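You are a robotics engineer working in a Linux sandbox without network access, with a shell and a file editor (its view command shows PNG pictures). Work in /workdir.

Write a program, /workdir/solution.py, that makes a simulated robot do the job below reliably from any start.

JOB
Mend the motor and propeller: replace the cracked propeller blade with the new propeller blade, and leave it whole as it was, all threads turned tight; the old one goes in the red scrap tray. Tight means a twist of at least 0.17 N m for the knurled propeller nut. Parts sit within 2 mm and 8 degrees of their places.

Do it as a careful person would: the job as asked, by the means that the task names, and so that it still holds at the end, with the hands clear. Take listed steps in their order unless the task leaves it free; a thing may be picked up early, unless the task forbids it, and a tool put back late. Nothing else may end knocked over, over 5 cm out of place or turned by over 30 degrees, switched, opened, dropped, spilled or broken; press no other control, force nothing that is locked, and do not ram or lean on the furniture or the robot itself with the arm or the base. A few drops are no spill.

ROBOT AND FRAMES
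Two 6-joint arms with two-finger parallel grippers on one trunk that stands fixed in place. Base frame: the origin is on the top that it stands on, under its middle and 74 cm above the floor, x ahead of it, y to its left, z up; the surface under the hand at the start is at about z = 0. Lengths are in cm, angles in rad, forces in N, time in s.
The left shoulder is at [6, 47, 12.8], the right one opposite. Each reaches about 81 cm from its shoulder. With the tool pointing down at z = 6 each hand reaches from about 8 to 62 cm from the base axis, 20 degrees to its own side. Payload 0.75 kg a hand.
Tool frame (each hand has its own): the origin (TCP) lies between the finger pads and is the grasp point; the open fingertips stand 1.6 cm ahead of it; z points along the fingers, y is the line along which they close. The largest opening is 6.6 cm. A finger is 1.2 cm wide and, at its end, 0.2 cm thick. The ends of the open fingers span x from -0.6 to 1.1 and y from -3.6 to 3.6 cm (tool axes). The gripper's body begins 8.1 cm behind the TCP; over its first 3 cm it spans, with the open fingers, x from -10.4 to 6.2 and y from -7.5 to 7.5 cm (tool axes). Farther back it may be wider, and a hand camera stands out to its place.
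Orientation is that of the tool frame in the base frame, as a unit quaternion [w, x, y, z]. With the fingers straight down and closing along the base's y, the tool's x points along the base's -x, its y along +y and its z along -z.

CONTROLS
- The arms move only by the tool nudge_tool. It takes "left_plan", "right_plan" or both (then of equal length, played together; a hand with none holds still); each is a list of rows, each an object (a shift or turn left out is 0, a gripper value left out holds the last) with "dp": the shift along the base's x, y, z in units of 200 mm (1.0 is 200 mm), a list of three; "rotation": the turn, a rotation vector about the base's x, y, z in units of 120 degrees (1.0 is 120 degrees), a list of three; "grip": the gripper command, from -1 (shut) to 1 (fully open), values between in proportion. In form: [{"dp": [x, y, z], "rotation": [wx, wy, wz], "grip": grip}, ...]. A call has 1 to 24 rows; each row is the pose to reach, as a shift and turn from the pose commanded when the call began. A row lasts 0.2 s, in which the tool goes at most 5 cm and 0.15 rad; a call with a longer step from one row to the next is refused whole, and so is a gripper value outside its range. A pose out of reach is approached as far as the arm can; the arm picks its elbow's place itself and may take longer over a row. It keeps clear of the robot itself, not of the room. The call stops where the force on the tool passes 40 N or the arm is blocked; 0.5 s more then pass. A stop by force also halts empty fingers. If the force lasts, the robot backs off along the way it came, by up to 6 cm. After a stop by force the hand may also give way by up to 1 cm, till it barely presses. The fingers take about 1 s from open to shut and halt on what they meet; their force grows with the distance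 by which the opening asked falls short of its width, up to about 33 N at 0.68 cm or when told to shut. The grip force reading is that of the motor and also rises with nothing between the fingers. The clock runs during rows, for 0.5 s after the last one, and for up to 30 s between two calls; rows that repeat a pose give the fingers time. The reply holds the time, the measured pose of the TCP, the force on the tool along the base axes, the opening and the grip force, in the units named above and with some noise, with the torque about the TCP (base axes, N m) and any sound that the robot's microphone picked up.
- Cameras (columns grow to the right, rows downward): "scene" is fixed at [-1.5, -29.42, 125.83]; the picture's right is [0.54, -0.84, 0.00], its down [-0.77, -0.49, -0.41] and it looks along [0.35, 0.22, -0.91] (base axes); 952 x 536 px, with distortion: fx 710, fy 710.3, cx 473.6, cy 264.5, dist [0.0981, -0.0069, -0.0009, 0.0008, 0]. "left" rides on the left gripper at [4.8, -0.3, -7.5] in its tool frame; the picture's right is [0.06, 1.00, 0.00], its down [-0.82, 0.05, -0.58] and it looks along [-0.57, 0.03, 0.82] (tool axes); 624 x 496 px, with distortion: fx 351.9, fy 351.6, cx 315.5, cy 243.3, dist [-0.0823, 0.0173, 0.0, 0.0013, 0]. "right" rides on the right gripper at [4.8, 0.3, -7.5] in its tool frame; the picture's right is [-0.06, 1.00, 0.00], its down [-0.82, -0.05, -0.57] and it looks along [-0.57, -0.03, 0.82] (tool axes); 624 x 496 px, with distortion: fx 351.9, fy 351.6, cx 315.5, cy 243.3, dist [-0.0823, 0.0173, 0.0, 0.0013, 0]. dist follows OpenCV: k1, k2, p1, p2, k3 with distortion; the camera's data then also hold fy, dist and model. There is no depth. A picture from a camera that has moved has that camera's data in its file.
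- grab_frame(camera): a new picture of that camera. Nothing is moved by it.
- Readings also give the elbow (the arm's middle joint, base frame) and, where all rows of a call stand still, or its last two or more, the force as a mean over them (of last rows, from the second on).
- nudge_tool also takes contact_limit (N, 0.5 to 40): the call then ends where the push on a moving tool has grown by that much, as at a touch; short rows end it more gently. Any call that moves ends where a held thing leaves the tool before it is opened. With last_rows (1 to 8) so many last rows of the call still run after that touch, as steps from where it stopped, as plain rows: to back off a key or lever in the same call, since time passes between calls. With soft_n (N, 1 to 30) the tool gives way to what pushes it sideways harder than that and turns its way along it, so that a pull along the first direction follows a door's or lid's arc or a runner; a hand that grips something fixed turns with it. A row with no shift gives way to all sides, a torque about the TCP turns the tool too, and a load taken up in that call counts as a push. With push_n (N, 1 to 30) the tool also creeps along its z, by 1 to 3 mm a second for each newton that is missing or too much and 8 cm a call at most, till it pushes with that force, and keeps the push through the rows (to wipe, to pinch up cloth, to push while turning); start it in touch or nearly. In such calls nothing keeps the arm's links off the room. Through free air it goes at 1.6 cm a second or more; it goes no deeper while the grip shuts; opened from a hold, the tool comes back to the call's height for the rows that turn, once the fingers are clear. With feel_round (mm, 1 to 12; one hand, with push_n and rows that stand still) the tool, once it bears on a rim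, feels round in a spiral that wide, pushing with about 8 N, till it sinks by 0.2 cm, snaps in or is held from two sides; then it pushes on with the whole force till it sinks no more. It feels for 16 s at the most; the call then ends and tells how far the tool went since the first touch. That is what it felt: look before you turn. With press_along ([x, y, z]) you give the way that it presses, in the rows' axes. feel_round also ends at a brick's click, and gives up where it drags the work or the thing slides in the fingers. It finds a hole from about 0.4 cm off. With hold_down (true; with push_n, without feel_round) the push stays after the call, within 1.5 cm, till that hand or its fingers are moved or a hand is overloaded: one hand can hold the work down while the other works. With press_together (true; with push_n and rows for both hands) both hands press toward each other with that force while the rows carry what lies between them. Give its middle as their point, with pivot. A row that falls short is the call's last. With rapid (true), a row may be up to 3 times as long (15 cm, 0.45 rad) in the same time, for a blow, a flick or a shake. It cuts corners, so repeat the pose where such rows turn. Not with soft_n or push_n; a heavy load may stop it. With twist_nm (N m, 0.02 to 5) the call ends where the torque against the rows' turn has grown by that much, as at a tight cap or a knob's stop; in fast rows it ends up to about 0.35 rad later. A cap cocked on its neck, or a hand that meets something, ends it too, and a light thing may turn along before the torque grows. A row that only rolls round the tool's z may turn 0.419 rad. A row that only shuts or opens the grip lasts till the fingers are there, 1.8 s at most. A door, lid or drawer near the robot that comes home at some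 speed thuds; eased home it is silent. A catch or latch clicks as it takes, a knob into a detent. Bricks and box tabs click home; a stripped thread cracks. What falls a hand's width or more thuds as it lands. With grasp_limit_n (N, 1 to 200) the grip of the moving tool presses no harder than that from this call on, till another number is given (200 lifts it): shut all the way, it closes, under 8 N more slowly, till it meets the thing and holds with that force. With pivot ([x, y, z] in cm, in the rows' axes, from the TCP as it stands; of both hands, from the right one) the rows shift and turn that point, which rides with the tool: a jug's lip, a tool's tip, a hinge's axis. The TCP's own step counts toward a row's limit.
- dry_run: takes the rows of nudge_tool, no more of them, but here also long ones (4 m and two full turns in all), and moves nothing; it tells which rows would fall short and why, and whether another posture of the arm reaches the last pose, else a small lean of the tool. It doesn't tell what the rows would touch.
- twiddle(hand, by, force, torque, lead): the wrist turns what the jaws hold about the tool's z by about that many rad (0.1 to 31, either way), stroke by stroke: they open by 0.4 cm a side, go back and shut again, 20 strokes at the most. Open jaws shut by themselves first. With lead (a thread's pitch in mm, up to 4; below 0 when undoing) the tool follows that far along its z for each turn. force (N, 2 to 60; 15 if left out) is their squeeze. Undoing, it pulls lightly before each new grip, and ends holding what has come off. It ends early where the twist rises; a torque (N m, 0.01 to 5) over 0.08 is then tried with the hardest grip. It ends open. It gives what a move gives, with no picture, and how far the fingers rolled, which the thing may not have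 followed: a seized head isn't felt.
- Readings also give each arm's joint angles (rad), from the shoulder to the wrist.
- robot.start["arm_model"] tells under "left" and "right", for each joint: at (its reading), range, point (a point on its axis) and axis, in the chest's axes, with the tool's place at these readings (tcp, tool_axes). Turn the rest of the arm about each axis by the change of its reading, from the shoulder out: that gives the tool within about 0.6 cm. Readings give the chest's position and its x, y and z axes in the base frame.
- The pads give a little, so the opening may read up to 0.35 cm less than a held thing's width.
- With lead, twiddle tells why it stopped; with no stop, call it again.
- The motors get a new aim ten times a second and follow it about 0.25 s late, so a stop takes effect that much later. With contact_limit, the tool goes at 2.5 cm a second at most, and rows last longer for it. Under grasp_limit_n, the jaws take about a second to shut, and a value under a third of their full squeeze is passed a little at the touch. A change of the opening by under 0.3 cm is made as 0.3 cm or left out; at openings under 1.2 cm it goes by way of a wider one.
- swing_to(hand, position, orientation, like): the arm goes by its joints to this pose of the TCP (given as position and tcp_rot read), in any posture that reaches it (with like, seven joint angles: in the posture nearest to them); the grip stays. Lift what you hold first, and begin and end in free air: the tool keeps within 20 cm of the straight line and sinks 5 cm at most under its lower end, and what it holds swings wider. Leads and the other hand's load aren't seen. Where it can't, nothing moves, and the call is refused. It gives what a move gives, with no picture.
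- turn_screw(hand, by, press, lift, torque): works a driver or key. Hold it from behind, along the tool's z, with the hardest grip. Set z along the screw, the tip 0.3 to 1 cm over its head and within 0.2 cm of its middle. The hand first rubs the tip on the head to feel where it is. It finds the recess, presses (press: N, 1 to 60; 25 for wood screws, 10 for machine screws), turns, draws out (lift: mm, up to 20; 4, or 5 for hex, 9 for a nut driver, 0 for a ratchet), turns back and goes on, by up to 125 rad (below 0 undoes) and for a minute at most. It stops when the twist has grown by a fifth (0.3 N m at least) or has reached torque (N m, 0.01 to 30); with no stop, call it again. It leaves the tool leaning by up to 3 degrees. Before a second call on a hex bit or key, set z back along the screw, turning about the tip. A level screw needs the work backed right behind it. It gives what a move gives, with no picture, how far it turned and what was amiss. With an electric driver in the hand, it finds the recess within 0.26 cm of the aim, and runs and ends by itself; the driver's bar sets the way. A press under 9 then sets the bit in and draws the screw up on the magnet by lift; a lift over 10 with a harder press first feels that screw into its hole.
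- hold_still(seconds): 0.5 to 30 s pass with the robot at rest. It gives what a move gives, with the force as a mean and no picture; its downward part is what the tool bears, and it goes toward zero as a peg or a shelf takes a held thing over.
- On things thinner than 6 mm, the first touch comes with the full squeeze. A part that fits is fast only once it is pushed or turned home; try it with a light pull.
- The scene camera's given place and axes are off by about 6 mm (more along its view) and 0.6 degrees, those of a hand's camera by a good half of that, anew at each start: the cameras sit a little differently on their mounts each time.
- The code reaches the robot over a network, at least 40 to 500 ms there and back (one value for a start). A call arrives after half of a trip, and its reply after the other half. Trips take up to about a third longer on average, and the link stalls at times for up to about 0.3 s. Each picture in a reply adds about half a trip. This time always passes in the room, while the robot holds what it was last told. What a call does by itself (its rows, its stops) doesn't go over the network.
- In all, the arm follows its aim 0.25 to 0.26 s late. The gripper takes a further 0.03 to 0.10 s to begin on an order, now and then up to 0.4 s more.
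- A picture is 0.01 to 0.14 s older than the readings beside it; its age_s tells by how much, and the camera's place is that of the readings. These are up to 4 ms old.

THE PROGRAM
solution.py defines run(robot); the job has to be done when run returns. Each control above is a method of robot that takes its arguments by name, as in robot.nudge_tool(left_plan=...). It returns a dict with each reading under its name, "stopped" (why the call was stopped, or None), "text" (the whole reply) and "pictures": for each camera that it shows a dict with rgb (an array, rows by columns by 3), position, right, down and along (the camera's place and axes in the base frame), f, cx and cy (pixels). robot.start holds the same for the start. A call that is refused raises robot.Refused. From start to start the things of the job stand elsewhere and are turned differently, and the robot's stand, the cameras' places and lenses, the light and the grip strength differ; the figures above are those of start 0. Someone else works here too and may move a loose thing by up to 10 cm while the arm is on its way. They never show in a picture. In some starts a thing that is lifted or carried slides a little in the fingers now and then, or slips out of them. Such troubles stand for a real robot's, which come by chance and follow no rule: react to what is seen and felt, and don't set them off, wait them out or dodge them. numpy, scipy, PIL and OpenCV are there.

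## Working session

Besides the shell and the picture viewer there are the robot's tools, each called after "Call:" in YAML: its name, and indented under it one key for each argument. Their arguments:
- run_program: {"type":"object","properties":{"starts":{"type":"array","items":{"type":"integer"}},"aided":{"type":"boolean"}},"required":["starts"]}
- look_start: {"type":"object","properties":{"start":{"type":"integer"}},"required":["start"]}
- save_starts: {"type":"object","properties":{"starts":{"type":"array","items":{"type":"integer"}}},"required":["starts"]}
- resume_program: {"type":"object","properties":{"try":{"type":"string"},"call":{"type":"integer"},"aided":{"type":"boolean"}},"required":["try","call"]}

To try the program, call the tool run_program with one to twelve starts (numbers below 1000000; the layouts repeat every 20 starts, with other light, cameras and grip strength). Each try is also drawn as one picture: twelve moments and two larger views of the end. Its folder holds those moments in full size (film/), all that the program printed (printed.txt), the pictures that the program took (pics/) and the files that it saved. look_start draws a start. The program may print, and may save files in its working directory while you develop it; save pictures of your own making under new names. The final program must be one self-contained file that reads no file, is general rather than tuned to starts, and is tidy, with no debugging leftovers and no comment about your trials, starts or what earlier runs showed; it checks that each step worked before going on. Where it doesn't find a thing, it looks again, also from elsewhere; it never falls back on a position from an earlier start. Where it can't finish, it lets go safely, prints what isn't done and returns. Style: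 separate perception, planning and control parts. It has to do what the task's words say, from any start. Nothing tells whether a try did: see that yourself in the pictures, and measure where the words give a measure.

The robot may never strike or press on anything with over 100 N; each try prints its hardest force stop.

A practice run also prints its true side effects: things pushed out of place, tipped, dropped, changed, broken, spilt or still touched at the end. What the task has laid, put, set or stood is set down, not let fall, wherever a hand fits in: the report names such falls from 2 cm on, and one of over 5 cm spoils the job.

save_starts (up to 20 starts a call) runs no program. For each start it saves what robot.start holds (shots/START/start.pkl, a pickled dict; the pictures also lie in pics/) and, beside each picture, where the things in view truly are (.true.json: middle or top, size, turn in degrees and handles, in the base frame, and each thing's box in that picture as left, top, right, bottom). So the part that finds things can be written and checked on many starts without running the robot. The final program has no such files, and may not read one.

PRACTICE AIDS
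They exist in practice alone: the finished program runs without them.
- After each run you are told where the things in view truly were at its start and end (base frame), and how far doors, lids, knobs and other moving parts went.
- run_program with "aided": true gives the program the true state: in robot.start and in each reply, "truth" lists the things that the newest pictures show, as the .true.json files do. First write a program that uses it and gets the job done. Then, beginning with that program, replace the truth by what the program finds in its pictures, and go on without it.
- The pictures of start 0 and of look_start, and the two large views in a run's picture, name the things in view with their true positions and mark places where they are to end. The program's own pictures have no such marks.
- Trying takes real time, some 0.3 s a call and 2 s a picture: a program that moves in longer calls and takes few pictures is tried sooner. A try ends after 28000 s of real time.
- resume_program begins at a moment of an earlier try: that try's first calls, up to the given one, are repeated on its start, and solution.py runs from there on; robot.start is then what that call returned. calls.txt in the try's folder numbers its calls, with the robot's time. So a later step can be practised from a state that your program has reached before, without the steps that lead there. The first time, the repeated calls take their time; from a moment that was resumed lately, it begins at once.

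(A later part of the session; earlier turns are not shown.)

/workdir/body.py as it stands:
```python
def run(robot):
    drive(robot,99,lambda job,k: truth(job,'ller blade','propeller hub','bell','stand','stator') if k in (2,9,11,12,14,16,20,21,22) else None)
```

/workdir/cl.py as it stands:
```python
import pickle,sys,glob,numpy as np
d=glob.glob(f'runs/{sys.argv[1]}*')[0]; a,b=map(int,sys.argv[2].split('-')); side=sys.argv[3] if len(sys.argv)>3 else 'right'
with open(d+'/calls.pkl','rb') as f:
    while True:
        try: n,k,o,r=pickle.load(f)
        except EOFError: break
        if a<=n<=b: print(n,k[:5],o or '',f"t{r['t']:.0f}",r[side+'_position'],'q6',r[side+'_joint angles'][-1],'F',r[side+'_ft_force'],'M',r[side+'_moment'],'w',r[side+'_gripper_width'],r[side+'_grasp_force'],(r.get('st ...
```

```bash
cd /workdir && sed -n '/\[17\]/,$p' runs/077_start191/log.txt | cut -c1-330
```

```text
[17] hold the bell again #548 t904 p57
   561 grip l 4.13
   562 bear 17 [ 2.1 -4.9 16.2]
[18] screw the nut tight #562 t933 p61
   564 see nut 3 (array([ -7.6 , -18.63,   1.2 ]), 0)
   566 see nut 1 (array([ -7.59, -18.58,   1.22]), 0)
   572 ease False err [-0.1  -0.18  1.09] push 3.92 pinch [ -7.83 -18.99   1.27]
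   572 floor [-0.   -0.    0.01]
   582 grip r 2.33
   587 UNSETTLED [0.09 0.17 0.29] [3.4 5.9 3. ]
   588 held [ 0.17 -0.    1.76] [149.1   0.2  -1.1] shaft [-0.03  0.06 13.  ]
   603 ease False err [-0.02  0.    0.87] push 4.36 thing [-0.07  0.05 13.37]
   607 held [0.27 0.01 1.78] [149.4  -0.3  -0.5] shaft [-0.11  0.05 13.  ]
   626 ease False err [0.03 0.02 0.85] push 5.88 thing [-0.09  0.05 13.35]
   628 UNSETTLED [0.16 0.19 0.27] [6.4 9.1 1.6]
   629 held [ 0.54 -0.06  1.76] [149.4   0.1  -0.3] shaft [-0.17 -0.   13.  ]
   637 ease False err [0.09 0.13 1.05] push 3.62 thing [-0.13  0.1  13.56]
   639 UNSETTLED [0.09 0.21 0.21] [5.8 9.2 1.5]
   640 held [0.31 0.02 1.82] [149.1  -0.2  -0.3] shaft [-0.1   0.04 13.  ]
   646 ease False err [0.09 0.02 0.86] push 4.73 thing [ 0.06  0.1  13.36]
   650 held [0.4  0.02 1.84] [149.2   0.6  -1.2] shaft [-0.19 -0.01 13.  ]
   665 ease False err [0.09 0.04 1.03] push 3.79 thing [-0.24 -0.04 13.53]
   668 held [ 0.44 -0.05  1.92] [149.4   0.1  -0.4] shaft [-0.14  0.04 13.  ]
   699 ease False err [ 0.03 -0.01  0.74] push 8.27 thing [ 0.02  0.05 13.24]
Trying again: the nut does not go onto the shaft.
   lost nut [ 0.09  0.09 13.3 ] 2.3 # 700
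   701 bear 17 [ 2.5 -7.6 16.2]
   710 ease False err [-0.22  0.02  2.09] push 4.12 thing [ -7.56 -18.31   1.79]
   T  | blade [ 2.3 -5.4  9.1] y-67 t3 | blade [3.1 5.3 9.2] y57 t3 | blade [-6.3  0.6  9.2] y176 t3 | b plate [-0.2  0.2 10.2] y21 t0 | k plate [-0.2  0.2 11. ] y21 t0 | led nut [ -7.4 -17.8   1.8] y105 t0 | spinner [ -9.3 -24.1   3.7] y25 t0 | d blade [ 11.8 -19.3   1.9] y99 t5
   714 see nut 3 (array([ -7.32, -17.97,   1.2 ]), 0)
   716 see nut 1 (array([ -7.33, -17.84,   1.21]), 0)
   722 ease False err [-0.1  -0.1   1.11] push 9.86 pinch [ -7.56 -18.16   1.28]
   722 floor [-0.01 -0.01  0.03]
   724 grip r 2.33
   731 held [0.16 0.   1.67] [148.6  -1.    0.1] shaft [-0.09  0.09 13.  ]
   768 ease False err [-0.03  0.04  0.28] push 4.36 thing [-0.14  0.08 12.78]
   780 on motor nut [-0.01 -0.16 12.86]
   784 grip r 2.35
   790 grip r 2.35
   797 grip r 2.35
   803 grip r 2.35
   811 grip r 2.35
   818 grip r 2.35
   824 grip r 2.35
  STOP 825 stopped in row 4 (right hand): the torque grew by the amount asked; the commande
   827 bear 17 [ 2.6 -5.5 19.1]
   831 on motor nut [ 0.23 -0.34 12.11]
   835 grip r 2.4
   836 twist 0.07 0.16
   837 twist 0.17 0.19
   838 twist 0.27 0.22
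   839 twist 0.37 0.3
   840 twist 0.46 0.34
   nut turn 38.02
[19] let go of the bell #842 t1375 p75
   844 bear 0 [ 1.5 -1.6  0.4]
[20] turn the propeller back #851 t1396 p75
   853 blades [ 54. 174. 294.]
   866 ease True err [-0.06 -0.05 -0.29] push -0.75 pinch [ 2.25 -5.4   8.22]
   873 blades [ 60. 180. 300.]
   T  |  stator [-0.3  0.3  5.6] y-91 t0 | or bell [-0.3  0.3  8.8] y-94 t0 | rey hub [-0.4  0.4  9.2] y180 t0 | blade [-6.5  0.6  9.3] y177 t1 | blade [ 2.7 -4.9  9.3] y-60 t1 | blade [2.6 5.7 9.3] y62 t1 | d blade [ 11.8 -19.2   1.9] y99 t5 | r stand [-0.2  0.3  3. ] y-90 t0
[21] put on the spinner #873 t1438 p78
   875 see spinner 3 (array([ -9.14, -24.11,   1.26]), 0)
   878 see spinner 1 (array([ -9.17, -24.14,   1.27]), 0)
   883 ease False err [-0.19 -0.1   0.75] push 3.68 pinch [ -9.49 -24.47   1.33]
   883 floor [-0.   -0.    0.02]
   890 grip r 4.66
   894 held [0.01 0.05 2.04] [-116.6   -0.4    0.4] shaft [ 0.23 -0.34 13.  ]
   903 ease False err [0.01 0.04 0.93] push 4.07 thing [ 0.23 -0.33 11.28]
   924 ease True err [ 0.27  0.13 -0.02] push 32.69 thing [ 0.44 -0.29 10.33]
   925 bear 0 [2.6 4.4 6.8]
   927 held [-0.35  0.17  1.99] [-116.1   -0.8    0.1] shaft [ 0.23 -0.34 13.  ]
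   943 ease False err [ 0.09 -0.04  0.32] push 4.41 thing [ 0.28 -0.42 10.67]
   961 ease True err [ 0.21  0.03 -0.01] push 27.98 thing [ 0.35 -0.37 10.34]
   962 bear 0 [4.8 5.8 6.5]
   964 held [-0.27 -0.01  2.01] [-116.1   -0.6    0. ] shaft [ 0.23 -0.34 13.  ]
   980 ease False err [0.01 0.07 0.01] push 3.79 thing [ 0.23 -0.39 10.36]
   982 ease True err [ 0.04  0.1  -0.01] push 9.16 thing [ 0.26 -0.37 10.35]
   983 bear 0 [-0.4 -1.7  1.6]
   985 held [-0.28 -0.03  2.05] [-116.5   -0.1   -0.1] shaft [ 0.23 -0.34 13.  ]
   1000 ease False err [ 0.05 -0.03  0.  ] push 4.38 thing [ 0.2  -0.38 10.36]
   1001 ease True err [ 0.05 -0.01 -0.01] push 8.08 thing [ 0.2  -0.36 10.35]
   1002 bear 0 [0.2 0.7 2.1]
   1004 held [-0.38  0.22  2.04] [-116.    -0.2   -0.5] shaft [ 0.23 -0.34 13.  ]
   1029 ease False err [0.07 0.03 0.06] push 3.65 thing [ 0.32 -0.5  10.4 ]
   1032 ease True err [ 0.12  0.1  -0.01] push 8.52 thing [ 0.37 -0.42 10.33]
   1033 bear 0 [-1.5 -2.3  1.1]
   1035 held [-0.28  0.    2.04] [-116.3    0.3    0.1] shaft [ 0.23 -0.34 13.  ]
   1054 ease True err [ 0.09  0.02 -0.01] push 4.64 thing [ 0.16 -0.24 10.34]
   1054 ease True err [ 0.09  0.02 -0.01] push 4.64 thing [ 0.16 -0.24 10.34]
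   1055 bear 0 [-1.8 -2.5 -0.6]
Trying again: the spinner does not snap on.
   lost spinner [ 0.19 -0.24 10.36] 4.75 # 1055
   1070 ease False err [-0.23 -0.14  1.26] push 5.12 thing [ -9.34 -24.23   0.95]
   T  | blade [-6.5 -0.5  9.3] y-173 t1 | blade [ 3.  -4.9  9.3] y-57 t1 | blade [1.9 5.9 9.3] y68 t1 | b plate [-0.4  0.3 10.1] y-90 t0 | k plate [-0.4  0.3 10.9] y-90 t0 | led nut [-0.4  0.2 12.5] y122 t0 | spinner [ -9.8 -24.3   3.7] y16 t0 | d blade [ 11.7 -19.3   1.9] y99 t5
   1074 see spinner 3 (array([ -9.55, -24.38,   1.25]), 0)
   1075 UNSETTLED [0.11 0.08 0.3 ] [0.3 0.4 3.1]
   1076 see spinner 1 (array([ -9.54, -24.31,   1.25]), 0)
   1081 ease False err [-0.17 -0.16  0.82] push 9.47 pinch [ -9.84 -24.68   1.38]
   1081 floor [-0.01 -0.02  0.08]
   1086 grip r 4.51
   1090 held [-0.08 -0.06  2.03] [-116.5    0.5    0.2] shaft [ 0.23 -0.34 13.  ]
   1100 ease False err [-0.01  0.05  0.93] push 3.83 thing [ 0.2  -0.32 11.28]
   1119 ease False err [ 0.19 -0.01  0.42] push 32.2 thing [ 0.37 -0.4  10.78]
   1120 bear 0 [-1.1 -1.   3.1]
   1122 held [-0.15  0.12  1.99] [-116.1    0.2    0. ] shaft [ 0.23 -0.34 13.  ]
   1133 ease False err [ 0.15 -0.02  0.66] push 3.8 thing [ 0.38 -0.39 11.01]
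  HEARD 1141 snap
   1141 ease False err [0.23 0.05 0.19] push 13.54 thing [ 0.44 -0.33 10.54]
   1142 bear 0 [-1.3  0.2  3.1]
   1146 on motor spinner [-0.01 -0.14 11.01]
   T  |  stator [-0.4  0.2  5.6] y-91 t0 | or bell [-0.4  0.2  8.8] y-85 t0 | rey hub [-0.4  0.2  9.2] y-171 t0 | blade [-6.4 -1.   9.3] y-169 t1 | blade [ 3.3 -4.7  9.3] y-53 t1 | blade [1.6 5.9 9.3] y71 t1 | d blade [ 11.7 -19.3   1.9] y99 t5 | r stand [-0.3  0.2  3. ] y-90 t0
[22] straighten the blades #1146 t1839 p92
     line -180 None None
   1151 blades [ 70. 190. 310.]
   1164 ease True err [-0.1  -0.   -0.15] push 0.07 pinch [-5.83 -1.05  8.36]
   1171 blades [ 58. 178. 298.]
Trying again: a blade is not where it was at first.
   T  | blade [-6.5  0.6  9.3] y176 t1 | blade [ 2.4 -5.3  9.3] y-63 t1 | blade [2.6 5.5 9.3] y61 t1 | b plate [-0.4  0.2 10.1] y-96 t0 | k plate [-0.4  0.2 10.9] y-97 t0 | led nut [-0.4  0.2 12.5] y116 t0 | spinner [-0.4  0.2 13.3] y-111 t0 | d blade [ 11.7 -19.3   1.9] y99 t5
     line -60 [-0.08  0.07  0.  ] -0.39
   1185 ease True err [-0.13 -0.14 -0.39] push -0.53 pinch [ 4.   -8.3   8.11]
     line -60 [-0.06  0.12  0.  ] -0.09
   1202 ease True err [-0.16  0.01 -0.1 ] push -1.04 pinch [ 4.27 -7.91  8.4 ]
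     line -60 [-0.06  0.13  0.  ] 0.05
   1213 jump [ 0.53 -0.05  0.11] [0.56 0.43]
     line -180 [-0.09  0.08  0.  ] -0.41
   1222 ease True err [-0.07  0.14 -0.15] push -0.26 pinch [-9.37  0.68  8.36]
     line -180 [0.04 0.07 0.  ] 0.05
     line 60 [-0.02  0.29  0.  ] 0.09
   1250 ease True err [ 0.06 -0.04 -0.08] push 0.2 pinch [4.53 8.31 8.43]
     line 60 [0.   0.23 0.  ] 0.09
   1271 ease True err [-0.06  0.16 -0.01] push -0.43 pinch [4.43 8.44 8.5 ]
     line 60 [-0.13 -0.14  0.  ] 0.02
   T  | or bell [-0.4  0.2  8.8] y-95 t0 | rey hub [-0.4  0.2  9.2] y179 t0 | blade [-6.5  0.2  9.3] y-180 t1 | blade [ 2.7 -5.1  9.3] y-59 t1 | blade [2.7 5.5 9.3] y60 t1 | d blade [ 11.7 -19.3   1.9] y99 t5 | r stand [-0.3  0.2  3. ] y-90 t0
[23] take the left hand away #1277 t2041 p104
[24] take the right hand away #1278 t2045 p104
END #1278 t2045 p104
```

```bash
cd /workdir; wc -l src/*; cat mk.sh fin.sh; python3 cl.py 077_start195 330-400
```

```text
  108 src/a_base.py
   26 src/a_dims.py
  253 src/b1_pic.py
  101 src/b2_rig.py
  246 src/b3_things.py
  165 src/b4_plan.py
  328 src/c_arm.py
  148 src/d_bench.py
  626 src/e_job.py
   11 src/f_run.py
 2012 total
#!/bin/bash
# mk.sh [run_dir checkpoint]
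( cat src/[a-z]*.py dev/harness.py; if [ -n "$1" ]; then echo "STATE='$(base64 -w0 runs/$1*/cp_$2.pkl)'"; fi; cat body.py ) > solution.py && python3 -c "import solution"
#!/bin/bash
cat src/[a-z]*.py > solution.py && python3 -c "import solution" && wc solution.py
330 nudge  t532 [33.87, -14.4, 3.52] q6 0.944 F [0.9, 1.2, 3.9] M [-0.14, 0.07, 0.02] w 1.42 33.2 
331 nudge  t533 [33.76, -14.41, 3.28] q6 0.944 F [0.1, 0.4, 2.8] M [-0.06, 0.11, 0.02] w 1.42 32.4 
332 nudge  t534 [33.72, -14.4, 3.21] q6 0.944 F [-2.6, -2.7, 3.6] M [0.07, -0.03, 0.06] w 1.42 32.6 
333 nudge  t535 [33.72, -14.39, 3.19] q6 0.944 F [0.5, -0.6, 10.3] M [-0.15, 0.11, 0.04] w 1.42 33.4 
334 nudge  t537 [33.81, -14.58, 3.21] q6 0.944 F [0.4, -2.2, 11.4] M [-0.09, 0.13, 0.04] w 2.74 0.0 
335 nudge  t538 [33.5, -14.75, 5.64] q6 0.953 F [-0.3, -0.2, -4.7] M [0.14, -0.04, -0.01] w 2.81 0.1 
337 nudge  t541 [33.23, -15.0, 6.16] q6 0.955 F [1.5, -0.6, -4.4] M [0.13, -0.1, -0.04] w 2.81 0.1 
338 nudge  t546 [15.53, -16.04, 6.98] q6 2.77 F [2.7, 6.3, -0.9] M [-0.11, 0.04, 0.04] w 2.81 0.1 
339 nudge  t547 [15.38, -16.15, 5.51] q6 2.772 F [0.1, 0.6, 3.6] M [-0.17, 0.09, 0.02] w 2.81 0.0 
341 nudge  t551 [15.53, -15.62, 3.46] q6 2.766 F [0.3, -1.6, 2.2] M [-0.14, 0.06, 0.04] w 2.81 0.0 
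343 nudge  t554 [15.5, -15.28, 2.17] q6 2.756 F [-1.5, -2.2, 1.8] M [-0.03, -0.03, 0.05] w 2.81 0.0 
344 nudge  t555 [15.52, -15.26, 2.04] q6 2.756 F [-0.1, -2.3, 3.2] M [-0.11, 0.03, 0.01] w 2.81 0.1 
345 nudge  t556 [15.43, -15.3, 1.85] q6 2.756 F [-1.2, -3.8, 1.3] M [0.09, 0.0, 0.0] w 2.81 0.1 
346 nudge  t557 [15.44, -15.3, 1.82] q6 2.756 F [-0.9, -4.2, 8.1] M [-0.19, -0.02, -0.09] w 2.81 0.1 
347 nudge  t559 [15.52, -15.34, 1.94] q6 2.752 F [0.1, 0.5, -4.8] M [0.17, -0.08, 0.02] w 2.81 0.1 
348 nudge  t560 [15.57, -15.25, 2.12] q6 2.745 F [0.6, 3.3, -3.3] M [-0.11, 0.06, 0.03] w 2.81 0.0 
349 nudge  t561 [15.56, -15.24, 2.19] q6 2.751 F [-0.7, -3.2, -2.5] M [0.17, -0.04, 0.02] w 2.81 0.1 
350 nudge  t562 [15.56, -15.21, 2.21] q6 2.756 F [0.2, -0.4, -0.5] M [-0.09, 0.08, 0.03] w 1.06 32.9 
351 nudge  t564 [15.46, -15.35, 4.59] q6 2.786 F [-0.3, 0.4, -5.4] M [0.12, 0.0, -0.01] w 1.06 33.5 
352 nudge  t565 [15.42, -15.31, 9.51] q6 2.819 F [0.5, 0.9, -3.4] M [0.1, 0.0, 0.02] w 1.06 33.8 
353 nudge  t568 [35.45, -4.86, 15.6] q6 1.892 F [-6.3, -7.3, -3.2] M [0.05, -0.09, -0.04] w 1.02 32.8 
355 nudge  t571 [34.97, -3.96, 12.92] q6 1.92 F [4.5, 4.5, 1.9] M [-0.1, 0.06, 0.08] w 1.02 33.0 
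356 nudge  t572 [34.91, -4.0, 12.69] q6 1.922 F [4.2, 5.1, 1.9] M [-0.11, 0.09, 0.04] w 1.02 33.0 
358 nudge  t574 [33.99, -2.89, 12.2] q6 1.974 F [-6.1, -8.7, -2.3] M [0.15, -0.06, -0.01] w 1.02 33.0 
359 nudge  t576 [33.97, -2.85, 12.34] q6 1.979 F [-3.0, -3.4, -2.7] M [0.14, -0.04, -0.02] w 1.02 33.0 
360 nudge  t577 [33.92, -2.77, 12.43] q6 1.976 F [-4.0, -5.2, -2.7] M [0.05, -0.11, -0.03] w 1.02 33.4 
361 nudge  t578 [33.93, -2.75, 12.46] q6 1.976 F [-3.5, -4.1, -1.4] M [0.05, -0.08, -0.03] w 1.02 32.8 
362 nudge  t579 [33.92, -2.55, 12.48] q6 1.976 F [-2.4, -3.3, -1.0] M [0.02, -0.11, 0.02] w 1.02 33.0 
363 nudge  t581 [33.91, -2.55, 12.46] q6 1.976 F [-0.7, -0.7, 0.6] M [-0.06, 0.03, -0.02] w 1.02 33.0 
364 nudge  t582 [33.9, -2.56, 12.44] q6 1.976 F [-1.1, -0.8, 0.8] M [-0.07, 0.01, 0.03] w 1.02 33.1 
365 nudge  t583 [33.85, -2.61, 12.31] q6 1.976 F [0.3, 0.0, 0.8] M [0.08, 0.0, -0.03] w 1.02 33.6 
366 nudge  t584 [33.86, -2.62, 12.3] q6 1.974 F [-0.1, -1.5, 0.6] M [0.05, 0.02, -0.04] w 1.02 32.8 
367 nudge  t586 [33.84, -2.68, 12.3] q6 1.972 F [-3.8, -5.8, -1.0] M [0.14, -0.06, 0.0] w 1.02 33.1 
368 nudge  t587 [33.86, -2.69, 12.08] q6 1.972 F [-4.3, -4.6, -0.5] M [0.16, -0.06, -0.05] w 1.02 33.0 
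369 nudge  t588 [33.88, -2.66, 12.05] q6 1.972 F [1.4, 1.0, 1.9] M [-0.12, 0.11, 0.06] w 1.02 32.9 
370 nudge  t590 [33.88, -2.66, 11.85] q6 1.972 F [-4.0, -5.4, 0.2] M [0.18, -0.06, -0.02] w 1.02 32.7 
371 nudge  t591 [33.88, -2.64, 11.77] q6 1.972 F [-1.7, -0.2, 3.0] M [-0.1, 0.11, 0.03] w 1.02 32.7 
372 nudge  t592 [33.85, -2.59, 11.57] q6 1.972 F [-2.4, -2.8, 3.1] M [-0.03, 0.01, -0.01] w 1.02 33.0 
373 nudge  t593 [33.85, -2.58, 11.55] q6 1.976 F [-1.4, -2.3, 5.5] M [0.06, 0.04, -0.04] w 1.02 33.4 
374 nudge  t594 [33.76, -2.54, 11.52] q6 1.976 F [-0.7, -0.3, 4.9] M [-0.01, -0.01, 0.02] w 1.65 0.5 
375 nudge  t596 [33.74, -2.52, 13.03] q6 1.99 F [-3.5, -4.4, -2.6] M [0.14, -0.06, -0.06] w 1.62 0.0 
376 nudge  t597 [33.86, -2.15, 14.2] q6 1.991 F [7.2, 9.7, 1.6] M [-0.12, 0.05, 0.04] w 1.62 0.1 
377 nudge  t598 [33.84, -2.13, 14.33] q6 1.997 F [3.3, 4.6, -1.6] M [0.12, -0.07, -0.02] w 0.0 23.7 
378 nudge  t599 [33.79, -2.34, 12.37] q6 1.983 F [5.3, 7.3, 1.0] M [-0.15, 0.07, 0.04] w 0.0 23.7 
379 nudge  t601 [33.77, -2.38, 12.32] q6 1.983 F [-1.1, -1.8, 0.5] M [0.15, -0.06, -0.01] w 0.0 23.4 
380 nudge  t602 [33.74, -2.39, 12.3] q6 1.983 F [0.3, 0.6, 1.8] M [-0.1, 0.1, 0.04] w 0.0 23.5 
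381 nudge  t603 [33.63, -2.45, 11.85] q6 1.983 F [-5.6, -8.0, -1.1] M [0.18, -0.09, 0.0] w 0.0 23.9 
382 nudge  t605 [33.63, -2.44, 11.84] q6 1.983 F [-6.2, -7.6, -1.1] M [0.14, -0.09, -0.02] w 0.0 23.5 
383 nudge  t606 [33.65, -2.43, 11.84] q6 1.983 F [-4.9, -7.0, -2.4] M [0.13, -0.08, -0.02] w 0.0 24.2 
384 nudge  t607 [33.73, -2.36, 11.73] q6 1.983 F [-2.9, -5.3, 1.0] M [-0.07, 0.09, 0.05] w 0.0 23.6 
385 nudge  t608 [33.7, -2.28, 11.44] q6 1.983 F [-5.3, -5.9, -0.5] M [0.18, -0.09, -0.04] w 0.0 24.2 
386 nudge  t610 [33.71, -2.28, 11.43] q6 1.983 F [-4.8, -5.7, 1.7] M [0.06, 0.0, -0.02] w 0.0 24.2 
387 nudge  t611 [33.72, -2.26, 11.42] q6 1.983 F [-5.7, -8.2, 3.7] M [0.05, -0.06, -0.05] w 0.0 24.3 
388 nudge  t612 [33.62, -2.41, 15.32] q6 2.012 F [-0.4, 1.3, -3.1] M [0.11, -0.07, 0.01] w 0.0 23.5 
389 nudge  t614 [33.6, -2.4, 15.54] q6 2.012 F [4.5, 5.6, 0.5] M [-0.08, 0.09, 0.05] w 2.81 0.1 
391 nudge  t619 [24.85, -22.55, 21.26] q6 0.449 F [4.4, 6.1, 2.0] M [0.14, -0.04, 0.02] w 6.6 0.2 
392 nudge  t620 [24.82, -22.65, 21.28] q6 0.445 F [4.1, 4.4, 1.3] M [0.16, -0.08, -0.03] w 6.6 0.1 
393 nudge  t622 [24.81, -22.67, 21.27] q6 0.445 F [3.4, 5.1, 1.6] M [0.15, -0.03, -0.05] w 6.6 0.0 
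394 nudge  t623 [24.8, -22.7, 21.28] q6 0.445 F [3.8, 4.0, 1.7] M [0.09, -0.06, 0.0] w 6.6 0.0 
395 nudge  t624 [24.8, -22.71, 21.27] q6 0.445 F [3.5, 4.5, 0.6] M [0.1, -0.05, -0.04] w 6.6 0.1 
396 nudge  t626 [24.79, -22.73, 21.27] q6 0.445 F [3.0, 4.3, 0.4] M [0.12, -0.02, -0.02] w 6.6 0.1 
397 nudge  t627 [24.78, -22.75, 21.28] q6 0.445 F [3.4, 2.6, 0.2] M [0.08, -0.05, -0.02] w 6.6 0.1 
398 nudge  t631 [24.76, -22.76, 21.3] q6 0.445 F [1.3, 3.0, -0.5] M [0.1, 0.0, 0.0] w 6.6 0.0 
399 nudge  t633 [24.75, -22.77, 21.32] q6 0.445 F [1.7, 3.3, -0.4] M [0.06, 0.01, -0.01] w 6.6 0.1 
400 nudge  t637 [24.74, -22.79, 21.34] q6 0.445 F [2.7, 2.2, 0.2] M [0.06, -0.03, -0.01] w 6.6 0.0 
```

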